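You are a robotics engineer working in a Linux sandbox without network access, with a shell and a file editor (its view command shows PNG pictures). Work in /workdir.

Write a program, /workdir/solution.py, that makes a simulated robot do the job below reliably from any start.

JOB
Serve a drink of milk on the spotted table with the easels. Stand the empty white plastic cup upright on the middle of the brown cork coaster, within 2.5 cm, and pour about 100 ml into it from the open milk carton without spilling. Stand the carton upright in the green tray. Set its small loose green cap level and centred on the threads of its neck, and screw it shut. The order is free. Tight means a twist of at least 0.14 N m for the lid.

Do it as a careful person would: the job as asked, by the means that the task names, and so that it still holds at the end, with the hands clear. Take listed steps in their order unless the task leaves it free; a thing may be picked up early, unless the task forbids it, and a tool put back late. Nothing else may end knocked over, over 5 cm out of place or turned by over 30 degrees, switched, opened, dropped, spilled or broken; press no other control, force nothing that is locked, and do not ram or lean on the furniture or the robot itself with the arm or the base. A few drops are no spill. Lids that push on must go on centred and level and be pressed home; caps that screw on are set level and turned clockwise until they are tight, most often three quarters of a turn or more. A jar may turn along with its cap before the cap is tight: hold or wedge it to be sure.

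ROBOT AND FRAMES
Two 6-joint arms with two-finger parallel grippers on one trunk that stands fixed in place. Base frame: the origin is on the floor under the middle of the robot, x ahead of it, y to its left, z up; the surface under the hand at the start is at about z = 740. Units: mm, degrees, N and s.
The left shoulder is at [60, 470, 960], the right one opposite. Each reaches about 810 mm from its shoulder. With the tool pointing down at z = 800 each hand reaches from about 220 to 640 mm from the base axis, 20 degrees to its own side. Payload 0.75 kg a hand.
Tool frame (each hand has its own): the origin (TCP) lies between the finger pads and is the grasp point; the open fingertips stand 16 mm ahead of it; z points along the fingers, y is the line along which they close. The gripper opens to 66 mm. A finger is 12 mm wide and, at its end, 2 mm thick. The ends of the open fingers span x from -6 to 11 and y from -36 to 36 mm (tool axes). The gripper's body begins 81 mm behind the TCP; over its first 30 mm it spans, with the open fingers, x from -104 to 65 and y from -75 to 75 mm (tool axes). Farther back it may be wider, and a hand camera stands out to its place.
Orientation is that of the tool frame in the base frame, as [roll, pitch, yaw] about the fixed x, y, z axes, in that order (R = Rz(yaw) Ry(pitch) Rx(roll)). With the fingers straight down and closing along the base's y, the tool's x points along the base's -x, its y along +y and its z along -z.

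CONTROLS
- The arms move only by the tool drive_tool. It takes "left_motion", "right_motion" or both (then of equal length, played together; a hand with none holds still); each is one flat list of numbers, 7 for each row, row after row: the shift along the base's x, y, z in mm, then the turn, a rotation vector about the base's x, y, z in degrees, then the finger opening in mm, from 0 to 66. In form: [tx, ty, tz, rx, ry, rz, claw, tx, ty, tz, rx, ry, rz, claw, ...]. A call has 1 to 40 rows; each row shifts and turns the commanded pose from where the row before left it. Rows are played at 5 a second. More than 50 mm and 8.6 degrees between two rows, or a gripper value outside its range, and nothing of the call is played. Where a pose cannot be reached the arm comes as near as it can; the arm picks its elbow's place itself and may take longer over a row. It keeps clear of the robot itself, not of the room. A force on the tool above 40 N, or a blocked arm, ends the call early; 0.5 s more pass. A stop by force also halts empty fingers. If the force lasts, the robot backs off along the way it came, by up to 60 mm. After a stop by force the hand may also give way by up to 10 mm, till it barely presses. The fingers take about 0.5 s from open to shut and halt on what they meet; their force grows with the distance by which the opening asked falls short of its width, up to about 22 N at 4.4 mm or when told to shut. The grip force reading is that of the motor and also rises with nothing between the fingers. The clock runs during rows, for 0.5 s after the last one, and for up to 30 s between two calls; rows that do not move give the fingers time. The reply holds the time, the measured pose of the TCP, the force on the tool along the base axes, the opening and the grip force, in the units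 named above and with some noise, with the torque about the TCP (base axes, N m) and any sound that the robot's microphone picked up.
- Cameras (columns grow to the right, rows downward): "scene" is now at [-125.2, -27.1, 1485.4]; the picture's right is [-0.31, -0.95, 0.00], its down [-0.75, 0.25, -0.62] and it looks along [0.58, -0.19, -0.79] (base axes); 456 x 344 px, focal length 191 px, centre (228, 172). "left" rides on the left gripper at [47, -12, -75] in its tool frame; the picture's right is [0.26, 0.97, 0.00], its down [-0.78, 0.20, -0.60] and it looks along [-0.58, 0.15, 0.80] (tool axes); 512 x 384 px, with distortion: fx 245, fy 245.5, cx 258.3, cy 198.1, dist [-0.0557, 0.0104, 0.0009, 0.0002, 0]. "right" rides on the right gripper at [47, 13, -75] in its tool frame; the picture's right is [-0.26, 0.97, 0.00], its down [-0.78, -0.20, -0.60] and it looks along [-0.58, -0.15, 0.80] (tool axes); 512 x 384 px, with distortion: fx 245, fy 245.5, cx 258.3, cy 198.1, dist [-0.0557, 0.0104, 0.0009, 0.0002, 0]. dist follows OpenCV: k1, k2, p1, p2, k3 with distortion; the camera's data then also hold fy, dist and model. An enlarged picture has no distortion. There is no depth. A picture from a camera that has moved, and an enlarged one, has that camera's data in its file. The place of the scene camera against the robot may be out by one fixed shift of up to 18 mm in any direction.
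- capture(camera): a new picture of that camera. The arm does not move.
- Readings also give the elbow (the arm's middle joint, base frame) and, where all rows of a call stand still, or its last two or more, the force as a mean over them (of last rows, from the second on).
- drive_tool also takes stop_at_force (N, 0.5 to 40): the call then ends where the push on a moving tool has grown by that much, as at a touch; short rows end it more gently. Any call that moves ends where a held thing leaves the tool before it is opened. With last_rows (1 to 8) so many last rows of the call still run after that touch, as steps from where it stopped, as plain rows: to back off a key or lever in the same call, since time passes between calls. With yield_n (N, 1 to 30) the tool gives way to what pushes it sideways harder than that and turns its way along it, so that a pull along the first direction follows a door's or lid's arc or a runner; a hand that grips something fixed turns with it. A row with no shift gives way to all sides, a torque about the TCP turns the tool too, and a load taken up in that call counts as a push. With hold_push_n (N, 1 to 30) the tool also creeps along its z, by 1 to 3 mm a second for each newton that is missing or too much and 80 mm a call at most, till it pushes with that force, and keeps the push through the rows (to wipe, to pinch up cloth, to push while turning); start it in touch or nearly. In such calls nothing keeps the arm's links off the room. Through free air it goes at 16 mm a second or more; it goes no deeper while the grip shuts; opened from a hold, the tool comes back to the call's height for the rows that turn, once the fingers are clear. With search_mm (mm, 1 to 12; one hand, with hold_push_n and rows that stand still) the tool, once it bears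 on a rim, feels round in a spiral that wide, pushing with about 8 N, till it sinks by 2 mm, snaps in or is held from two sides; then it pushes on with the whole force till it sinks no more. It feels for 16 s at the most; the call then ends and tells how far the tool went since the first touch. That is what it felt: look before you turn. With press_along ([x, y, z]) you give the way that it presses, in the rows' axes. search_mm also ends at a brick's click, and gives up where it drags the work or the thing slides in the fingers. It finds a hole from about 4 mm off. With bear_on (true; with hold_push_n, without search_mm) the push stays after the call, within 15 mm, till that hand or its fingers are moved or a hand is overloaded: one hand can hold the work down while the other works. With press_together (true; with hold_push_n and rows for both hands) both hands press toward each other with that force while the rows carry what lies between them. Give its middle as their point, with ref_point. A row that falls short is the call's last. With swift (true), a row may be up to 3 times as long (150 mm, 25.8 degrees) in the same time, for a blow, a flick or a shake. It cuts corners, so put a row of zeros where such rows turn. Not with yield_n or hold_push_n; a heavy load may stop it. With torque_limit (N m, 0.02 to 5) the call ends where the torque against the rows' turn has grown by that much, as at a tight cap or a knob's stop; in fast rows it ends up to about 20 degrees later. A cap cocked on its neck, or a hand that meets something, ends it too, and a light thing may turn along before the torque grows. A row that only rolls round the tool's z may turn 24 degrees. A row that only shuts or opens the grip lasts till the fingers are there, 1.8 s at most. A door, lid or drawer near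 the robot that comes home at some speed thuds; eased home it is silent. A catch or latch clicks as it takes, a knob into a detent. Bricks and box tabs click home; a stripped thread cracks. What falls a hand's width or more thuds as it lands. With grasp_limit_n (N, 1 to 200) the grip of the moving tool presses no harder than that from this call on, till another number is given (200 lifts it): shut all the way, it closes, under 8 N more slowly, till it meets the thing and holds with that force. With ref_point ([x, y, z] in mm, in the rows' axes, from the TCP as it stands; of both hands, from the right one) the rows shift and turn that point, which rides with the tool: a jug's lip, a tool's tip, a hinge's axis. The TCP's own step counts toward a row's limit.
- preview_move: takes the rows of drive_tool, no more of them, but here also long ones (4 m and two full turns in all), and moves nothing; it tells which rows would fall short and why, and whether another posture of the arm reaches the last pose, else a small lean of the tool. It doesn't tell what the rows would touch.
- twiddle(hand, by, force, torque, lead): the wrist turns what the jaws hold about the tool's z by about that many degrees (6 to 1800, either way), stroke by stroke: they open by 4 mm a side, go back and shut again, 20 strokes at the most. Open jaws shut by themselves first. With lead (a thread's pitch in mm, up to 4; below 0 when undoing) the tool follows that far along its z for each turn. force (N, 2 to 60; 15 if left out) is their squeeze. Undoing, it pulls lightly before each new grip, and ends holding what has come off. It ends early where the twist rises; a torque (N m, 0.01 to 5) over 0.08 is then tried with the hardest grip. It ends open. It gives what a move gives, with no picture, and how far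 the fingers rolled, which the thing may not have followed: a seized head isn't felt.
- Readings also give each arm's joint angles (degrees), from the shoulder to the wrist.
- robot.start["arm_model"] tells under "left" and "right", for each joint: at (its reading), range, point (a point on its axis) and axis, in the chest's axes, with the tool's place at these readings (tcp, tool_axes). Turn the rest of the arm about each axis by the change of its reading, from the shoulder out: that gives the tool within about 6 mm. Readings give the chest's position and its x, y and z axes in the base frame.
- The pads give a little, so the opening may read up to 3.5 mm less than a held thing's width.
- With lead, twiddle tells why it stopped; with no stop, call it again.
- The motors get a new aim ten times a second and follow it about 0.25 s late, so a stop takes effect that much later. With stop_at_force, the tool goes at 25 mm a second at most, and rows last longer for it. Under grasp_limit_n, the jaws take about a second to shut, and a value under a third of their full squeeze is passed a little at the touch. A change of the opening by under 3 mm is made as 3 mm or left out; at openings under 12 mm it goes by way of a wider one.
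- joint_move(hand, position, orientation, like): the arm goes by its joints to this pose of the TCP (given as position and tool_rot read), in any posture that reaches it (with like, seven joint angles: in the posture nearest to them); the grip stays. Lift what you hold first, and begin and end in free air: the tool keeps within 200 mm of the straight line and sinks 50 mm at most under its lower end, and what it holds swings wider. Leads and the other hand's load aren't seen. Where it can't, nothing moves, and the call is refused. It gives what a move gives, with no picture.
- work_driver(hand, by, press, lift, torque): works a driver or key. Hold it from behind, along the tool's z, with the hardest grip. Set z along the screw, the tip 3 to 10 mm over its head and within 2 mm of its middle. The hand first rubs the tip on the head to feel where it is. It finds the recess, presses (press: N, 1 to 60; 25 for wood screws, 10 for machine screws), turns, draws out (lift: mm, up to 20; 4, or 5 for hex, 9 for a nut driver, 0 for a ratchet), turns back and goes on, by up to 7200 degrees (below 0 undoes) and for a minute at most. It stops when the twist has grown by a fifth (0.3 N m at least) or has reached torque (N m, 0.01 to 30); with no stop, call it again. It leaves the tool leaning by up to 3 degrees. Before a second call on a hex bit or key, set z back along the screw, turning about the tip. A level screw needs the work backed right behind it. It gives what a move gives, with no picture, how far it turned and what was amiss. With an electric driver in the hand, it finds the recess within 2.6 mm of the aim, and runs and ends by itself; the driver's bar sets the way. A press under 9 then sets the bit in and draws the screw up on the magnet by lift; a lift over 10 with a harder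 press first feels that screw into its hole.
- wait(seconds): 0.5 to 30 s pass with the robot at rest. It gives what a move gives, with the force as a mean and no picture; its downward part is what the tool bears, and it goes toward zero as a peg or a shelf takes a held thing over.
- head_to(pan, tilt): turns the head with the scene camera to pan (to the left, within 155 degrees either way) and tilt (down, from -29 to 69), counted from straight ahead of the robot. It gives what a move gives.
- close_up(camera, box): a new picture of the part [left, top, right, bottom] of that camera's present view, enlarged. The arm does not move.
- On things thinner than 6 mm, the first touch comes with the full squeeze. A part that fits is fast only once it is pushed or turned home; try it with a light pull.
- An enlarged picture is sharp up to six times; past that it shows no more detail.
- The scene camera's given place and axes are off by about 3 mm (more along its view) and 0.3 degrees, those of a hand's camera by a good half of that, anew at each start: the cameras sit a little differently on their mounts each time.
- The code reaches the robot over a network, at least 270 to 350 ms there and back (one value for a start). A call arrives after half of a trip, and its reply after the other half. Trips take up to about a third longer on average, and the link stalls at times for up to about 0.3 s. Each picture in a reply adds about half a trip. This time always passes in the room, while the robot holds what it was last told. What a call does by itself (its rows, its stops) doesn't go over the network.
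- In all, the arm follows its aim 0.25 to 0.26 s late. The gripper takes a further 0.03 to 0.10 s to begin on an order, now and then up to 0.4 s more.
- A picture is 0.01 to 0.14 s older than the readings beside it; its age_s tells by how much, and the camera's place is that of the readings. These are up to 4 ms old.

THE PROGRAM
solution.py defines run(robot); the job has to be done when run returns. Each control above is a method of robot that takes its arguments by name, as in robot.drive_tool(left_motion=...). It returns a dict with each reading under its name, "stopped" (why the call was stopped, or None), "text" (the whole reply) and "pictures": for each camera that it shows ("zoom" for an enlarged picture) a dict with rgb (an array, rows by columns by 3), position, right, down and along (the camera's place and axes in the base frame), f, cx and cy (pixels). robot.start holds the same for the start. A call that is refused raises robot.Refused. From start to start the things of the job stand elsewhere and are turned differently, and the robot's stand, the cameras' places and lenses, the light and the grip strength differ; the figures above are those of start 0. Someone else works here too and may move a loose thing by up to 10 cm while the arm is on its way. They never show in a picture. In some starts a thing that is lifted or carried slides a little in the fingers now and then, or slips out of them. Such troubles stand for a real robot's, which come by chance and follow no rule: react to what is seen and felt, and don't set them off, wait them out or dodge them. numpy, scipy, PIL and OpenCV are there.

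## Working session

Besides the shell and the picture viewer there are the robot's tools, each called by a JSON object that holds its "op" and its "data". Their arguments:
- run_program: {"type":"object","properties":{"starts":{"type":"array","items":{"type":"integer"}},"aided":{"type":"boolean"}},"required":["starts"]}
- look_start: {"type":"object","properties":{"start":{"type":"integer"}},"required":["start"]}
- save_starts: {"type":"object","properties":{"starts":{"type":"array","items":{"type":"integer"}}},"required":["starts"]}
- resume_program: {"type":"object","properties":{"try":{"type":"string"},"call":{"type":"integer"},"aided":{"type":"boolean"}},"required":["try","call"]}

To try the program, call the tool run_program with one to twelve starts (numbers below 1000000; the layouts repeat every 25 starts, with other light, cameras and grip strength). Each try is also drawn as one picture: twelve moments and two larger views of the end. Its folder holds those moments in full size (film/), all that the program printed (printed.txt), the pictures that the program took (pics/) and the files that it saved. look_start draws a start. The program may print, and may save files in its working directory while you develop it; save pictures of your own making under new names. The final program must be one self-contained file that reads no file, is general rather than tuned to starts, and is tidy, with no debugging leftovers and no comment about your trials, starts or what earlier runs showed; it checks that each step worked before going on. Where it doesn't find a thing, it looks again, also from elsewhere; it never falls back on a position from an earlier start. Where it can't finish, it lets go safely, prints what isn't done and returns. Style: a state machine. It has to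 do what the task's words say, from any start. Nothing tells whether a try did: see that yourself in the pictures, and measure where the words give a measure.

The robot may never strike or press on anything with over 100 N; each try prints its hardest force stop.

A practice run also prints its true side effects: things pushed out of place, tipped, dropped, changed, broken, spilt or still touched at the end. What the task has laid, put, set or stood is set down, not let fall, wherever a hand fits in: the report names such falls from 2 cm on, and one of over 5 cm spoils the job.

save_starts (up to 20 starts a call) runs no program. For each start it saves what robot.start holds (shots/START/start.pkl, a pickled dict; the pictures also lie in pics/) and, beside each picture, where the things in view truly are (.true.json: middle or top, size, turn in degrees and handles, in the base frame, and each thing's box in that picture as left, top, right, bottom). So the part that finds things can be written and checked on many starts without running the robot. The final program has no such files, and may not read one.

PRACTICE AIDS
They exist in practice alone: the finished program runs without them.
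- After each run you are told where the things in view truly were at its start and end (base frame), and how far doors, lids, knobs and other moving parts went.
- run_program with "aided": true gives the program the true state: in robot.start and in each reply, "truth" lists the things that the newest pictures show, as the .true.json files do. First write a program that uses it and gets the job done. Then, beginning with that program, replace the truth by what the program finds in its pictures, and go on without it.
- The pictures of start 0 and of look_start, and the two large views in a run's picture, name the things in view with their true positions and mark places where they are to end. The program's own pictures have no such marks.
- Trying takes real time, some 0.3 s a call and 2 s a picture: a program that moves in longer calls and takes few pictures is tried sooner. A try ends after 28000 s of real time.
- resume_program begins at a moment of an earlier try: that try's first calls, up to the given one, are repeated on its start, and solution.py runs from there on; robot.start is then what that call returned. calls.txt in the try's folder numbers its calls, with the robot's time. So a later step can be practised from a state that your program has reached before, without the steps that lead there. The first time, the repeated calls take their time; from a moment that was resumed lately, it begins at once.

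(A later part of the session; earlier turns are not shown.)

```bash
cd /workdir; cat src/50_plan.py src/45_milk.py; cat exp/dev.py; cat tools/b.sh tools/s.py
```

```text
# ---------------------------------------------------------------- planning

class Grasp:
    """A way to hold a thing: the tool's pose and the way out in the thing's frame, and what the fingers do.

    On the way in, the hand's camera looks at `shape` before it goes to each of the `stops`: a part
    of the way, and how exactly to stand there. A thing that slides by more than `give` is taken anew.
    """

    def __init__(self, kind, tool, way, opening, force, widths, penalty, stops, shape=None):
        self.kind, self.tool, self.way = kind, tool, np.array(way, float)
        self.stops, self.shape, self.depth_doubt = stops, shape or kind, 2.0 * (kind is CARTON)
        self.give, self.sway = {CARTON: (14.0, 2.0), CUP: (16.0, 1.2), CAP: (3.5, 0.5)}[kind]
        self.opening, self.force, self.widths, self.penalty = opening, force, widths, penalty
        self.before = tool.shifted(way)

    def holds(self, opening):
        return self.widths[0] < opening < self.widths[1]


def rim_grasp(side, pitch, flipped):
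    """A pinch of the cup's wall, leaning with it."""
    tool = Pose((-3, side * 31.5, 67), turn([-side * 6.5, 0, 0]) @ aimed((0, 0, 0), 0, pitch, flipped).R)
    return Grasp(CUP, tool, -58 * tool.R[:, 2], 32, 14, (0.8, 12), 0.2 * (80 - pitch) + 2 * (not flipped), ((0.6, 2.5), (0, None)))


TOP_GRASPS = [Grasp(CARTON, aimed((0, 0, 165), 0, pitch, flipped), (0, 0, 65), 66, 200, (54, 63.5),
                    0.12 * abs(pitch - 75) + 1.5 * (not flipped), ((0.85, None), (0.75, 0.9), (0.45, None), (0, None)))
              for pitch, flipped in product((72, 88, 55, 38), (True, False))]
SIDE_GRASPS = [Grasp(CARTON, aimed((-7, 0, 97), 0, pitch), (-62, 0, 15), 66, 200, (54, 63.5), 0.1 * pitch, ((1, 1.3), (0.65, None), (0, None)), CARTON_BODY)
               for pitch in (5, 17, 29)]
RIM_GRASPS = [rim_grasp(*choice) for choice in product((1, -1), (80, 62), (True, False))]
CAP_GRASPS = [Grasp(CAP, aimed((0, 0, 17.5), 0, 90), (0, 0, 40), 44, 19, (24, 30), 0, ((0.4, 1.2), (0, 1.2)))]

Load = namedtuple("Load", "grasp hold origin")
Pick = namedtuple("Pick", "merit arm grasp pose before at")
Slide = namedtuple("Slide", "merit poses end")
Carry = namedtuple("Carry", "merit slide poses end")
Pour = namedtuple("Pour", "merit bonus heading side ready")

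READY_TILT, FIRST_TILT, LAST_TILT = 66.0, 77.0, 110.0
CAP_HEADINGS = (15, -10, 40)
BENDS = [(0, 0.5), (70, 0.5), (-70, 0.5), (0, 0.15), (0, 0.85), (140, 0.5), (-140, 0.5)]
CARTON_SKIN = np.concatenate([np.linspace(a, b, 12) for z in (0, *range(112, 193, 8))
                              for a, b in zip(rectangle(45, 30.5, z), np.roll(rectangle(45, 30.5, z), 1, 0))])


def best_of(options, enough=GOOD):
    """The first option that is good enough, else the best that will do at all, else None."""
    best = None
    for option in options:
        if option is not None and option[0] > (best[0] if best else LEAST):
            best = option
            if option[0] >= enough:
                break
    return best


def plan_picks(room, arms, pose, grasps):
    """All ways to take a thing where it stands, the best first. `pose` in each is turned to suit the grasp."""
    kind, picks = grasps[0].kind, []
    near = kind.name, "neck", "coaster", "carton" if pose.p[2] > TABLE + CARTON_TOP else "table"
    for arm, grasp, yaw in product(arms, grasps, range(0, 360, 20 if kind.round else 180)):
        thing = pose @ Pose(R=about_z(yaw))
        for q in arm.postures(thing @ grasp.before):
            path = arm.line(q, thing @ grasp.tool, step=24)
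            merit = room.merit(arm, path, grasp.opening, near=near)
            if merit > LEAST:
                picks.append(Pick(merit, arm, grasp, thing, q, path[-1]))
    return sorted(picks, key=lambda pick: pick.grasp.penalty - pick.merit - 0.03 * pick.arm.ease(pick.at))


def lifting(arm, q):
    """How easily the arm lifts the carton from a posture."""
    rise = arm.line(q, arm.tool(q).shifted(45 * UP), step=24)
    return arm.reserve(rise + [rise[-1] - (0, 1, 0, 0, 0, 0)]) if rise else -np.inf


def plan_slide(room, arm, q, load, other):
    """How to draw a carton that stands too far out over the table, until the arm can lift it; or None."""
    start = arm.tool(q)

    def ways():
        yield Slide(lifting(arm, q), [], q)
        for distance, swerve in product((35, 70, 105), (0, 25, -25, 50, -50)):
            end = start.shifted(distance * about_z(heading_of(arm.chain.shoulder - start.p) + swerve)[:, 0] + 3 * UP)
            path = arm.line(q, end, step=24)
            if path:
                skin = [arm.tool(stop).apply(load) for stop in (path[len(path) // 2], path[-1])]
                yield Slide(min(room.merit(arm, path, 60, near=("table",), other=other), room.floor_gap(np.concatenate(skin)),
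                                arm.reserve(path, lifted=False), lifting(arm, path[-1])), [end], path[-1])

    return best_of(ways(), FAIR)


def plan_carry(room, arm, q, kind, hold, goal, other=None):
    """The lowest clear way for a held thing to a goal pose; `hold` is the tool's pose in the thing's frame."""
    load, slide = hold.local(surface(kind)), Slide(AMPLE, [], q)
    if kind is CARTON and arm.tool(q).apply(load)[:, 2].min() < TABLE + 15:
        slide = plan_slide(room, arm, q, load, other)
        if slide is None:
            return None
    ends = arm.tool(slide.end), goal @ hold
    across = np.cross(UP, ends[1].p - ends[0].p)
    across /= max(length(across), 1e-9)
    had = room.gaps(arm, [slide.end], 60, load, near=("table", "coaster"))[0]

    def ways():
        for height in (22, 45, 72, 108, 150, 228):
            high, over = (end.shifted(max(0, TABLE + height - end.apply(load)[:, 2].min()) * UP) for end in ends)
            rise = arm.line(slide.end, high, step=24)
            for bend, turned in BENDS if rise and arm.postures(over) else ():
                middle = Pose((high.p + over.p) / 2 + bend * across, high.towards(over, turned).R)
                way = arm.line(rise[-1], middle, over, step=24)
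                merit = room.merit(arm, way, 60, load, other=other, had=had)
                fall = merit > LEAST and arm.line(way[-1], ends[1], step=24)
                if fall:
                    merit = min(merit, slide.merit, room.merit(arm, rise + fall, 60, near=("table", "coaster"), other=other),
                                arm.reserve(rise + way + fall) if kind is CARTON else AMPLE)
                    yield Carry(merit, slide.poses, [high, middle, over], fall[-1])

    return best_of(ways(), min(GOOD + 2, slide.merit))


def in_tray(tray, carton, margin=0.0):
    return bool(np.all(np.abs(tray.local(CARTON.corners(carton))[:, :2]) < np.array([100, 80]) - margin))


def tray_spots(tray, most_yaw=105):
    """Poses for the carton that leave room to the tray's walls."""
    for yaw, x, y in product(range(0, most_yaw + 1, 15), (0, -18, 18, -36, 36), (0, -15, 15, -30, 30)):
        spot = standing(*(tray.p[:2] + (x, y)), TABLE + TRAY_FLOOR, yaw)
        if in_tray(tray, spot, 12):
            yield spot


def table_spots(room, at):
    """Poses for the carton on the table between tray and coaster, out of the cup's way."""
    room, skin = room.changed(CARTON), surface(CARTON)
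    across = np.linspace(at[TRAY].p, at[COASTER].p, 21)[8:15, :2]
    for yaw, x in product(range(0, 106, 15), (0, -30, 30, -60, 60, -90, 90, -120)):
        spots = [standing(*(place + (x, 0)), TABLE, yaw) for place in across]
        spots = [spot for spot in spots if room.floor_gap(spot.apply(skin)) > GOOD - 2 and length((spot.p - at[CUP].p)[:2]) > 130]
        yield from spots[:1] + spots[2:][-1:]


def spout(cup, pour, tilt):
    """The tilted carton's pose: its lip over the cup, its body just clear of the rim and well above the table."""
    R = about_z(pour.heading) @ about_y(tilt) @ about_z(-pour.side)
    lip = LIP_RADIUS * about_z(pour.side)[:, 0] + NECK_TOP * UP
    pose = Pose(cup.p - 8 * about_z(pour.heading)[:, 0] - R @ lip, R)
    points = pose.apply(CARTON_SKIN) - cup.p
    off_rim = np.maximum(length(points[:, :2]) - CUP_RADIUS - 6, 0)
    return pose.shifted(max(np.max(CUP_HEIGHT + 10 - 1.5 * off_rim - points[:, 2]), 70 - points[:, 2].min()) * UP)


def shadowed(eye, points, balls):
    """Which points have a ball in their line of sight."""
    return np.any(length(np.cross(balls[:, None, :3] - eye, unit(points - eye))) < balls[:, 3:] + 3, 0)


def plan_pours(room, arm, hold, cup, scene):
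    """All ways to tilt the carton over the cup with the milk's level in view, the best first.

    The bonus goes to a short fall of the milk, and to a carton whose top the scene camera sees.
    """
    load, eye, pours = hold.local(surface(CARTON)), scene.pose.p, []
    wall = far_wall(cup, eye, np.array([35.0, 52.0])).reshape(-1, 3)
    for heading, side in product(range(40, 290, 10), (90, -90, 75, -75, 60, -60)):
        pour = Pour(0, 0, heading, side, None)
        for q in arm.postures(spout(cup, pour, READY_TILT) @ hold):
            poses = [spout(cup, pour, tilt) for tilt in (FIRST_TILT, 92, LAST_TILT)]
            blocked = np.any([hidden(scene, wall, [CARTON.corners(pose, 4)]) for pose in poses], 0)
            path = arm.line(q, *[pose @ hold for pose in poses], step=24) if blocked.mean() < 0.4 else None
            merit = room.merit(arm, path, 60, load, near=("cup",))
            if merit > LEAST:
                balls = np.concatenate([arm.balls(stop, 60) for stop in (path[-1], path[-4])])
                blocked |= shadowed(eye, wall, balls)
                top = poses[1].apply(circle(30, CARTON_TOP, 12))
                seen = (1 - shadowed(eye, top, balls).mean()) * (poses[1].R[:, 2] @ unit(eye - top[0]) > 0.12)
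                fall = poses[1].apply(NECK_TOP * UP)[2] - LIP_RADIUS - cup.p[2] - CUP_HEIGHT
                pours.append(Pour(min(merit, arm.reserve(path + path[::-1]), AMPLE - 45 * blocked.mean()),
                                  0.2 * (56 - fall) + 2.5 * seen, heading, side, q))
    return sorted((pour for pour in pours if pour.merit > LEAST), key=lambda pour: -worth(pour, AMPLE) - 0.02 * pour.merit)


def worth(pour, merit):
    return min(pour.merit, merit, GOOD) + pour.bonus


def plan_way_to_pour(room, arm, q, hold, cup, pours):
    """The best of the pours that the carton can be carried to from posture q, as (merit, pour, carry), or None."""
    def ways():
        for pour in [pour for pour in pours if pour.ready[4] * q[4] > 0][:5]:
            carry = plan_carry(room, arm, q, CARTON, hold, spout(cup, pour, READY_TILT))
            if carry and np.abs(carry.end - pour.ready).max() < 5:
                yield worth(pour, carry.merit), pour, carry

    return best_of(ways())


def plan_serving(room, arm, spots, cup, scene, reach=lambda spot: (AMPLE,)):
    """A side pick of the carton, at one of the spots, that leads to a pour: (merit, pick, how it gets there), or None."""
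    empty = room.changed(CARTON).changed(CUP, cup)
    pours = {grasp: plan_pours(empty, arm, grasp.tool, cup, scene) for grasp in SIDE_GRASPS}

    def promise(pick):
        return min(pick.merit, max((worth(pour, AMPLE) for pour in pours[pick.grasp] if pour.ready[4] * pick.at[4] > 0), default=0))

    def ways():
        picks = [pick for spot in spots for pick in plan_picks(empty.changed(CARTON, spot), [arm], spot, SIDE_GRASPS) if promise(pick)]
        for pick in sorted(picks, key=lambda pick: pick.grasp.penalty - min(promise(pick), lifting(arm, pick.at)) - 0.03 * arm.ease(pick.at))[:60]:
            move = reach(pick.pose)
            if move:
                way = plan_way_to_pour(empty, arm, pick.at, pick.grasp.tool, cup, pours[pick.grasp])
                yield way and (min(pick.merit, move[0], way[1].merit, way[2].merit), pick, move)

    return best_of(islice(ways(), 15))


def plan_move(room, picks, goals, other=None):
    """The best pick and the goal to which it carries a thing, as (merit, pick, goal), or None."""
    def ways():
        for pick in picks:
            arm, grasp, empty = pick.arm, pick.grasp, room.changed(pick.grasp.kind)
            for goal in goals(pick.pose):
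                for q in arm.postures(goal @ grasp.before):
                    merit = q[4] * pick.at[4] > 0 and empty.merit(arm, arm.line(q, goal @ grasp.tool, step=24), near=("table", "coaster"))
                    if merit > LEAST:
                        carry = plan_carry(empty, arm, pick.at, grasp.kind, grasp.tool, goal, other)
                        yield carry and (min(pick.merit, carry.merit, merit), pick, goal)

    return best_of(islice(ways(), 8))


def carton_picks(room, arms, pose):
    """The ways to take the carton and move it, best from above."""
    picks = plan_picks(room, arms, pose, TOP_GRASPS) + plan_picks(room, arms, pose, SIDE_GRASPS)
    merits = {id(pick): plan_slide(room.changed(CARTON), pick.arm, pick.at, pick.grasp.tool.local(surface(CARTON)), None) for pick in picks}
    return sorted((pick for pick in picks if merits[id(pick)]), key=lambda pick: -min(merits[id(pick)].merit, pick.merit, GOOD))


def either_way(spots):
    return [spot @ Pose(R=about_z(yaw)) for spot in spots for yaw in (0, 180)]


def plan_staging(room, arms, at, cup, scene):
    """A move of the carton to where the right hand can take it to pour: (merit, pick, goal), or None."""
    picks = carton_picks(room, arms, at[CARTON])
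    plans = (plan_serving(room, arms[0], spots, cup, scene, lambda spot: plan_move(room, picks, lambda _: either_way([spot])))
             for spots in (tray_spots(at[TRAY]), table_spots(room, at)))
    serving = best_of(plans, FAIR + 2)
    return serving and (serving[0], *serving[2][1:])


def plan_storing(room, arms, at):
    """Any move of the carton into the tray: (merit, pick, goal), or None."""
    spots = either_way(tray_spots(at[TRAY], 165))
    return plan_move(room, carton_picks(room, arms, at[CARTON]), lambda pose: sorted(spots, key=lambda spot: abs(wrap(spot.yaw - pose.yaw)))[::5])


def over_neck(carton):
    """Poses for the cap from which it goes straight down onto the neck."""
    return [standing(*carton.apply((NECK_TOP + 20) * UP), heading) for heading in CAP_HEADINGS]


def waiting_places(tray):
    """Poses in which the cap waits, beside the tray, while the carton is stood there."""
    return [standing(*(tray.p + offset), heading) for offset in ((-20, 200, 275), (20, 150, 310)) for heading in CAP_HEADINGS]


def capping_merit(room, arms, carton, q):
    """How much room the left hand has to turn the cap while the right one holds the carton in posture q."""
    right, left = arms
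    above = left.postures(over_neck(carton)[0] @ CAP_GRASPS[0].tool)
    if not above:
        return -np.inf
    seated = left.chain.solve(left.chain.tool(above[0]).shifted(-25 * UP), above[0])
    rolls = [np.r_[seated[:5], roll] for roll in range(-180, 180, 20)]
    return min(room.gaps(left, rolls, 38, near=("carton", "neck"), other=right.balls(q, 60)).min(), 2 * left.ease(above[0]))


def plan_standing(room, arms, tray, start, grasp, hold, other):
    """A carry of the carton from the posture `start` to where in the tray it can be capped: (merit, carry, spot), or None."""
    right, room, stands = arms[0], room.changed(CARTON), []
    for spot in tray_spots(tray):
        there = room.changed(CARTON, spot)
        for q in right.postures(spot @ hold):
            merit = there.merit(right, right.line(q, (spot @ hold).shifted(spot.R @ grasp.way), step=24), near=("carton", "table"))
            if merit > LEAST and q[4] * start[4] > 0:
                merit = min(merit, capping_merit(there, arms, spot, q), right.reserve([q, q]), GOOD + 6)
                stands.append((merit + 0.03 * right.ease(q), merit, spot))
    stands = sorted((stand for stand in stands if stand[1] > LEAST), key=lambda stand: -stand[0])[:12]
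    ways = ((merit, plan_carry(room, right, start, CARTON, hold, spot, other), spot) for _, merit, spot in stands)
    return best_of((carry and (min(merit, carry.merit), carry, spot) for merit, carry, spot in ways),
                   min(GOOD, max((stand[1] for stand in stands), default=0)) - 2)


# ---------------------------------------------------------------- the milk in the cup

def wall_radius(height):
    return 22.0 + 12.0 * height / CUP_HEIGHT


def volume_at(level):
    """Millilitres that fill the cup to a height above its foot."""
    floor = 2.0
    low, high = wall_radius(floor), wall_radius(level)
    return np.pi / 3000 * max(level - floor, 0) * (low ** 2 + low * high + high ** 2)


def far_wall(cup, eye, heights):
    """Points on the part of the inner wall that faces the eye, in rows of equal height."""
    angles = np.radians(heading_of(cup.p - eye) + np.linspace(-40, 40, 41))
    radii = wall_radius(heights)[:, None]
    return cup.p + np.stack([radii * np.cos(angles), radii * np.sin(angles), heights[:, None] + 0 * angles], -1)


class Gauge:
    """Reads the milk's level on the cup's far wall: an edge, bright below, that the empty cup did not have."""

    HEIGHTS = np.arange(76, 2, -0.5)

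    def __init__(self, cup, view, hiders):
        self.empty, self.seen = self.unroll(cup, view, hiders)

    def unroll(self, cup, view, hiders):
        """The wall's brightness by height and angle, and where it is in sight."""
        eye = view.pose.p
        wall = far_wall(cup, eye, self.HEIGHTS)
        pixels = view.project(wall)
        at_rim = view.on_level(pixels, cup.p[2] + CUP_HEIGHT)
        colour = view.sample(pixels)
        seen = (length((at_rim - cup.p)[..., :2]) < CUP_RADIUS - 2.5) & ~hidden(view, wall, hiders) & (colour.max(-1) > 35)
        return cv2.GaussianBlur(logs(colour).mean(-1), (0, 0), 1.5), seen

    def read(self, cup, view, hiders):
        """Millilitres in the cup; 0 while no level shows."""
        light, seen = self.unroll(cup, view, hiders)
        rise = light[6:] - light[:-6] - np.maximum(self.empty[6:] - self.empty[:-6], 0) * (self.seen[6:] & self.seen[:-6])
        rise = np.ma.masked_array(rise, ~(seen[6:] & seen[:-6]))
        edge = np.where(rise.count(1) >= 10, np.ma.median(rise, 1).filled(0), 0)
        row = np.argmax(edge)
        return volume_at(self.HEIGHTS[row + 3]) if edge[row] > 0.07 else 0.0


import pickle as _pickle, time as _time, traceback as _tb, io as _io, base64 as _b64, zlib as _z, sys as _sys
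np.set_printoptions(precision=1,suppress=True,linewidth=220)
NAMES=dict(carton='long life milk carton',cup='plastic cup',coaster='cork coaster back',tray='finished work tray',cap='lid')
_dbg=None; _R=None; RESUME=None
def D(*a):
    if _dbg: print(f'[{_R.n} {_R.last["t"]:.0f}]',*a,file=_dbg,flush=True)
class Logged:
    def __init__(s,robot):
        s._r=robot; s.start=robot.start; s.Refused=robot.Refused; s.log=[('start',robot.start)]; s.last=robot.start; s.n=0; s.tag=''; s.truth={}
        s._truth(robot.start)
    def _truth(s,r):
        for t in r.get('truth',[]):
            o=s.truth.get(t['name']); s.truth[t['name']]=t
            if o and t.get('centre') and t['name'] in NAMES.values() and length(np.array(o['centre'])-t['centre'])>4:
                held=[NAMES[a.load.grasp.kind.name] for a in s.job.arms if a.load] if hasattr(s,'job') else []
                if t['name'] not in held: D('   TRUTH MOVED',t['name'],o['centre'],'->',t['centre'],t['yaw'],t.get('tilt'))
    def __getattr__(s,name):
        if name=='job': raise AttributeError
        def call(**k):
            r=getattr(s._r,name)(**k); s.n+=1; s._truth(r)
            if 'left_position' in r: s.last=r
            s.log.append((name,s.tag,k,r,None if 'left_position' in r else {a:b for a,b in s.last.items() if a!='pictures'}))
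            if r.get('stopped'): D('   STOP',r['stopped'])
            if 'out of reach' in r.get('text','') and name!='preview_move': D('   TROUBLE-SHORT',[l for l in r['text'].splitlines() if 'out of reach' in l][0][55:])
            for key in r:
                if 'sound' in key or 'heard' in key: D('   SOUND',key,r[key])
            return r
        return call
    def save(s): _pickle.dump(s.log,open('log.pkl','wb'))
def _globals():
    G={id(v):k for k,v in globals().items() if isinstance(v,(type,Shape))}
    for k in ('TOP_GRASPS','SIDE_GRASPS','RIM_GRASPS','CAP_GRASPS'):
        for i,g in enumerate(globals()[k]): G[id(g)]=f'{k}[{i}]'
    return G
def checkpoint(robot,name,obj):
    G=_globals()
    class P(_pickle.Pickler):
        def persistent_id(s,o): return 'ROBOT' if o is robot else G.get(id(o))
    P(open(f'cp_{robot.n}_{name}.pkl','wb')).dump((robot.n,name,obj))
def restore(robot):
    class U(_pickle.Unpickler):
        def persistent_load(s,k): return robot if k=='ROBOT' else eval(k)
    robot.n,name,obj=U(_io.BytesIO(_z.decompress(_b64.b64decode(RESUME)))).load(); return name,obj
def tr(kind):
    t=_R.truth.get(NAMES[kind.name]); return t and (t['centre'],t['yaw'],t.get('tilt'))
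def _patch():
    import functools
    def wrap_(cls,name,after=None,before=None):
        f=getattr(cls,name)
        @functools.wraps(f)
        def g(*a,**k):
            b=before and before(*a,**k); r=f(*a,**k)
            if after: after(r,b,*a,**k)
            return r
        setattr(cls,name,g)
    G=_globals()
    def st(name):
        def before(job):
            _R.tag=name; D('==',name,'cpu',round(_time.process_time()))
            if name not in('begin','choose'): checkpoint(_R,name,job)
        wrap_(Job,name,None,before)
    STATES='begin survey recover stage_carton store_carton set_carton take_cup set_cup take_carton pour stand_carton take_cap seat_cap screw_cap let_go wind_up'.split()
    for n in STATES: st(n)
    def fit(r,b,sh,pose,views,*a,**k):
        c=_sys._getframe(2).f_code.co_name
        if c in('search','__init__'): return
        if c=='refit': c=_sys._getframe(3).f_code.co_name
        if c in('check_load','check_carton'):
            c=c[6:10]+_R.tag[:3]
            if _R.tag=='pour' and _sys._getframe(2).f_code.co_name=='refit': return
        _R.log.append(('cmd','fit',G.get(id(sh)),(_R.n,c,pose.p,pose.R,r[0].p,r[0].R,[(v.pose.p,v.pose.R) for v in views],r[1],k.get('hiders',()))))
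        kind=sh if isinstance(sh,Kind) else CARTON
        D('  fit',G.get(id(sh)),c,f'sh {r[1]:.2f} d',pose.gap(r[0]),'mid',r[0].apply([0,0,(NECK_TOP if kind is CARTON else 2*kind.half[2])/2]),round(r[0].yaw),round(r[0].tilt),'true',tr(kind))
    wrap_(Shape,'fit',fit)
    wrap_(Kind,'search',lambda r,b,k,*a,**kw:D('  search',k.name,r and (r[0].p,round(r[1],2))))
    wrap_(Arm,'sight',lambda r,b,arm,*a:D('  sight',arm.side,r,b.gap(arm.pose)),lambda arm,*a:arm.pose)
    wrap_(Arm,'go',lambda r,b,arm,*p,**k:D('  go',arm.side[0],p[-1].p,'gap',arm.pose.gap(p[-1]),'calls',_R.n-b,'open',arm.opening,'F',np.array(_R.last[arm.side+'_ft_force'])),lambda *a,**k:_R.n)
    wrap_(Arm,'grip',lambda r,b,arm,*a:D('  grip',arm.side[0],a,arm.opening,_R.last[arm.side+'_grip_force'],'moved',b.gap(arm.pose)[:3]),lambda arm,*a:arm.pose)
    wrap_(Arm,'roll',lambda r,b,arm,a,**k:D('  roll',round(a),'q5',round(arm.read_q[5]),'twist',round(arm.twist,2),'open',arm.opening,arm.pose.p,tr(CAP),tr(CARTON)))
    wrap_(Arm,'relax',lambda r,b,arm:D('  relax',b.gap(arm.pose)),lambda arm:arm.pose)
    wrap_(Arm,'jump',lambda r,b,arm,q:D('  jump',arm.side[0],b,'->',q),lambda arm,q:arm.q)
    wrap_(Hands,'take',None,lambda j,p:D('  pick',p.arm.side,G.get(id(p.grasp)),'yaw',round(p.pose.yaw),'merit',round(p.merit),p.at))
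    wrap_(Hands,'carry',None,lambda j,arm,c:D('  carry merit',round(c.merit),'SLIDE'*len(c.slide),[p.p for p in c.slide+c.poses],'q',arm.q,'burden',round(arm.burden(arm.q),1)))
    wrap_(Shape,'refit',lambda r,b,sh,pose,*a:_R.tag=='pour' and D(f'  refit {r[1]:.2f}',pose.local(r[0].apply(192*UP))-192*UP))
    wrap_(Arm,'learn',lambda r,b,arm,p:b is not arm.load and D('  LEARN',(arm.load.hold.inverse()@b.hold).apply([0,0,0])*0+b.hold.p-arm.load.hold.p,b.hold.gap(arm.load.hold)[3:]),lambda arm,p:arm.load)
    wrap_(Arm,'align',lambda r,b,arm,s:D('  ALIGN',s))
    wrap_(Hands,'check_hold',lambda r,b,j,arm:D('  LOAD',arm.load.grasp.kind.name,'slide',round(arm.slide,1),'SLID'*bool(arm.slide>0.6*arm.load.grasp.give),'tilt',round(arm.carried.tilt),arm.carried.apply([0,0,(NECK_TOP if arm.load.grasp.kind is CARTON else 2*arm.load.grasp.kind.half[2])/2]),tr(arm.load.grasp.kind)))
    wrap_(Hands,'set_down',lambda r,b,j,arm,g:D('  set',arm.carried.p-g.p,tr(arm.load.grasp.kind)))
    wrap_(Job,'fill',lambda r,b,j,p:print(f'pour h{p.heading} s{p.side} m{p.merit:.0f}'),lambda j,p:D('  pour',p))
    def tilt(r,b,j,p,t,**k):
        c=j.right.carried; _R.log.append(('cmd','pour',_R.last['t'],(c.p,c.R,j.at[CUP].p,r))); D('  TILT',round(t,1),round(c.tilt,1),'ml',round(r,1))
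    wrap_(Job,'tilt_to',tilt)
    wrap_(Job,'measure_cap',lambda r,b,j:D('  MISS',r,'hold',j.left.load.hold.inverse().p))
    wrap_(Room,'put_easel',lambda r,b,room,*a:(D('  easel',np.array(a)),_R.log.append(('cmd','scene',None,(_R.job.scene.pose.p,_R.job.scene.pose.R)))))
    def tinit(self,*a): Exception.__init__(self,*a); D('!! TROUBLE',*a)
    Trouble.__init__=tinit
    wrap_(Job,'recover',None,None)
    def guard(name):
        f=getattr(Job,name)
        @functools.wraps(f)
        def g(*a,**k):
            try: return f(*a,**k)
            except (Trouble,_R.Refused): raise
            except Exception: D('!! TROUBLE BUG',_tb.format_exc()); raise
        setattr(Job,name,g)
    for n in STATES+['choose']: guard(n)
    wrap_(Eyes,'in_sight',lambda r,b,j,k:r<0.95 and D('  in_sight',k.name,round(r,2)))
def main(robot):
    if RESUME:
        name,job=restore(robot); robot.job=job; job.begin,b=getattr(job,name),job.begin; job.work()
    else: robot.job=Job(robot); robot.job.work()
def run(robot):
    global _dbg,_R
    _R=robot=Logged(robot); _dbg=open('debug.txt','w'); _patch()
    try: main(robot)
    finally: robot.save(); print('calls',robot.n,'t',robot.last['t'],'cpu',round(_time.process_time()))
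#!/bin/bash
cd /workdir; cat src/[0-8]*.py exp/dev.py "$@" > solution.py
python -c "
import runpy; d=runpy.run_path('solution.py'); assert 'run' in d and 'main' in d; print('built')"
import sys,glob,re
for d in sorted(glob.glob(f'/workdir/runs/{sys.argv[1]}*')):
    try: L=open(d+'/debug.txt').read().replace('np.float64','').splitlines()
    except FileNotFoundError: print(d,'no debug'); continue
    print('##',d.split('/')[-1],' '.join(re.sub(r'_GRASPS','',m.group(1)[0]+m.group(2)) for l in L for m in [re.search(r'pick (\w+) (\S+)',l)] if m))
    sh={}
    for l in L:
        m=re.search(r'fit (\w+) (\w+) sh ([\d.]+)',l)
        if m: sh.setdefault(m.group(1)[:8]+':'+m.group(2)[:8],[]).append(float(m.group(3)))
        if any(k in l for k in('TROUBLE','SOUND','SLID ')): print('  ',l[:150])
    if len(sys.argv)>2: print('   min:',' '.join(f'{k}={min(v):.2f}' for k,v in sh.items()))
    T=[(float(m.group(1)),float(m.group(2))) for l in L for m in [re.search(r'TILT \S+ (\S+) ml (\S+)',l)] if m]
    print('   pour',' '.join(f'{t:.0f}:{v:.0f}' for t,v in T if v>0))
    R=[(int(m.group(1)),m.group(2)) for l in L for m in [re.search(r'roll (\S+) q5 \S+ twist (\S+)',l)] if m]
    M=[m.group(1) for l in L for m in [re.search(r'MISS (\[.*?\] hold \[.*?\])',l)] if m]
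    print('   cap',M[-1:] ,len(M),'turned',sum(a for a,_ in R if a>0),' '.join(t for a,t in R[-5:]))
```

```bash
cd /workdir; pgrep -af pl.py; tools/b.sh
```

```text
built
```

{"op": "run_program", "data": {"starts": [14,24], "aided": true}}

```text
start 14: the program ran to its end; ended at 475 s after 282 calls; force stops 0; side effects: none; picture: runs/043_start14/film.png
truly, at the start (base frame, mm): plastic cup middle [369.0, -89.0, 782.0], turned 136.0 degrees; cork coaster back middle [310.0, -220.0, 742.0], turned 180.0 degrees; long life milk carton middle [246.0, -93.0, 842.0], turned 107.0 degrees; finished tray top [290.0, 90.0, 744.0], turned -90.0 degrees; finished work tray middle [290.0, 90.0, 752.0], turned -90.0 degrees; near table easel board middle [523.0, 228.0, 909.0], turned to 56.2 degrees (shut 20.0, open 80.0); flower painting middle [490.0, 278.0, 885.0], turned -90.0 degrees; lid middle [250.0, 220.0, 745.0], turned 180.0 degrees; blank canvas middle [503.0, -532.0, 952.0], turned -90.0 degrees; pencil sketch middle [355.0, -175.0, 740.0], its own corners [[346.0, 6.0, 740.0], [181.0, -123.0, 741.0], [364.0, -357.0, 741.0], [529.0, -228.0, 740.0]], 100% lying open; far table easel board middle [493.0, -522.0, 909.0], turned to 56.2 degrees (shut 20.0, open 80.0); coloured pencil middle [228.0, -299.0, 744.0], turned -160.0 degrees
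truly, at the end (base frame, mm): plastic cup middle [312.0, -219.0, 786.0], turned 137.0 degrees; cork coaster back middle [311.0, -219.0, 742.0], turned 180.0 degrees; long life milk carton middle [343.0, 94.0, 845.0], turned 45.0 degrees; finished tray top [297.0, 93.0, 744.0], turned -90.0 degrees; blank canvas middle [503.0, -532.0, 952.0], turned -90.0 degrees; far table easel board middle [493.0, -522.0, 909.0], turned to 56.2 degrees (shut 20.0, open 80.0); lid middle [343.0, 94.0, 945.0], turned -33.0 degrees; flower painting middle [490.0, 278.0, 885.0], turned -90.0 degrees; pencil sketch middle [315.0, -635.0, 740.0], its own corners [[415.0, -535.0, 740.0], [205.0, -546.0, 740.0], [215.0, -735.0, 740.0], [425.0, -725.0, 740.0]], 100% lying open; near table easel board middle [523.0, 228.0, 909.0], turned to 56.2 degrees (shut 20.0, open 80.0); coloured pencil middle [228.0, -299.0, 744.0], turned -160.0 degrees
truly, parts that move: near table easel board turns from 20 (shut) to 80 (open) degrees: 56.2 at the start, 56.2 to 56.2 on the way, 56.2 at the end; far table easel board turns from 20 (shut) to 80 (open) degrees: 56.2 at the start, 56.2 to 56.2 on the way, 56.2 at the end; far table easel stay turns from -45 (shut) to 60 (open) degrees: 0.2 at the start, 0.2 to 0.2 on the way, 0.2 at the end; near table easel stay turns from -45 (shut) to 60 (open) degrees: 0.2 at the start, 0.2 to 0.2 on the way, 0.2 at the end
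pour h100 s75 m14
Done: 94 ml served, carton shut and in the tray.
calls 282 t 472.1 cpu 52

start 24: the program ran to its end; ended at 743 s after 432 calls; force stops 0; side effects: long life carton/cap is still touched; picture: runs/043_start24/film.png
truly, at the start (base frame, mm): plastic cup middle [469.0, -243.0, 782.0], turned -14.0 degrees; cork coaster back middle [320.0, -200.0, 742.0], turned 178.0 degrees; long life milk carton middle [349.0, -96.0, 842.0], turned -73.0 degrees; finished tray top [290.0, 90.0, 744.0], turned -90.0 degrees; finished work tray middle [290.0, 90.0, 752.0], turned -90.0 degrees; near table easel board middle [523.0, 228.0, 909.0], turned to 56.2 degrees (shut 20.0, open 80.0); flower painting middle [490.0, 278.0, 885.0], turned -90.0 degrees; lid middle [250.0, 220.0, 745.0], turned 180.0 degrees; pencil sketch middle [355.0, -175.0, 740.0], its own corners [[346.0, 6.0, 740.0], [181.0, -123.0, 740.0], [364.0, -357.0, 741.0], [529.0, -227.0, 740.0]], 100% lying open; coloured pencil middle [228.0, -299.0, 744.0], turned -160.0 degrees; blank canvas middle [503.0, -532.0, 952.0], turned -90.0 degrees; far table easel board middle [493.0, -522.0, 909.0], turned to 56.2 degrees (shut 20.0, open 80.0)
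truly, at the end (base frame, mm): plastic cup middle [313.0, -208.0, 786.0], turned 25.0 degrees; cork coaster back middle [314.0, -204.0, 742.0], turned 179.0 degrees; long life milk carton middle [343.0, 104.0, 845.0], turned -137.0 degrees; finished tray top [304.0, 99.0, 744.0], turned -88.0 degrees; lid middle [333.0, 98.0, 971.0], turned -28.0 degrees; finished work tray middle [304.0, 99.0, 752.0], turned -88.0 degrees; near table easel board middle [523.0, 228.0, 909.0], turned to 56.2 degrees (shut 20.0, open 80.0); flower painting middle [490.0, 278.0, 885.0], turned -90.0 degrees; pencil sketch middle [355.0, -175.0, 740.0], its own corners [[346.0, 6.0, 740.0], [181.0, -123.0, 740.0], [364.0, -357.0, 741.0], [529.0, -228.0, 740.0]], 100% lying open; coloured pencil middle [228.0, -299.0, 744.0], turned -160.0 degrees; near table easel middle [602.0, 228.0, 760.0], turned 180.0 degrees
truly, parts that move: near table easel board turns from 20 (shut) to 80 (open) degrees: 56.2 at the start, 56.2 to 56.2 on the way, 56.2 at the end; far table easel board turns from 20 (shut) to 80 (open) degrees: 56.2 at the start, 56.2 to 56.2 on the way, 56.2 at the end; far table easel stay turns from -45 (shut) to 60 (open) degrees: 0.2 at the start, 0.2 to 0.2 on the way, 0.2 at the end; near table easel stay turns from -45 (shut) to 60 (open) degrees: 0.2 at the start, 0.2 to 0.2 on the way, 0.2 at the end
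pour: the carton did not come up with the hand
pour h90 s75 m15
stand_carton: the carton does not stand as it should
seat_cap: cap and neck are not both to be seen
seat_cap: cap and neck are not both to be seen
seat_cap: cap and neck are not both to be seen
seat_cap: cap and neck are not both to be seen
seat_cap: cap and neck are not both to be seen
seat_cap: cap and neck are not both to be seen
seat_cap: cap and neck are not both to be seen
seat_cap: cap and neck are not both to be seen
the left hand could not be freed: no free way for the cap
Not done: the cap is not screwed on
calls 432 t 742.5 cpu 105
```

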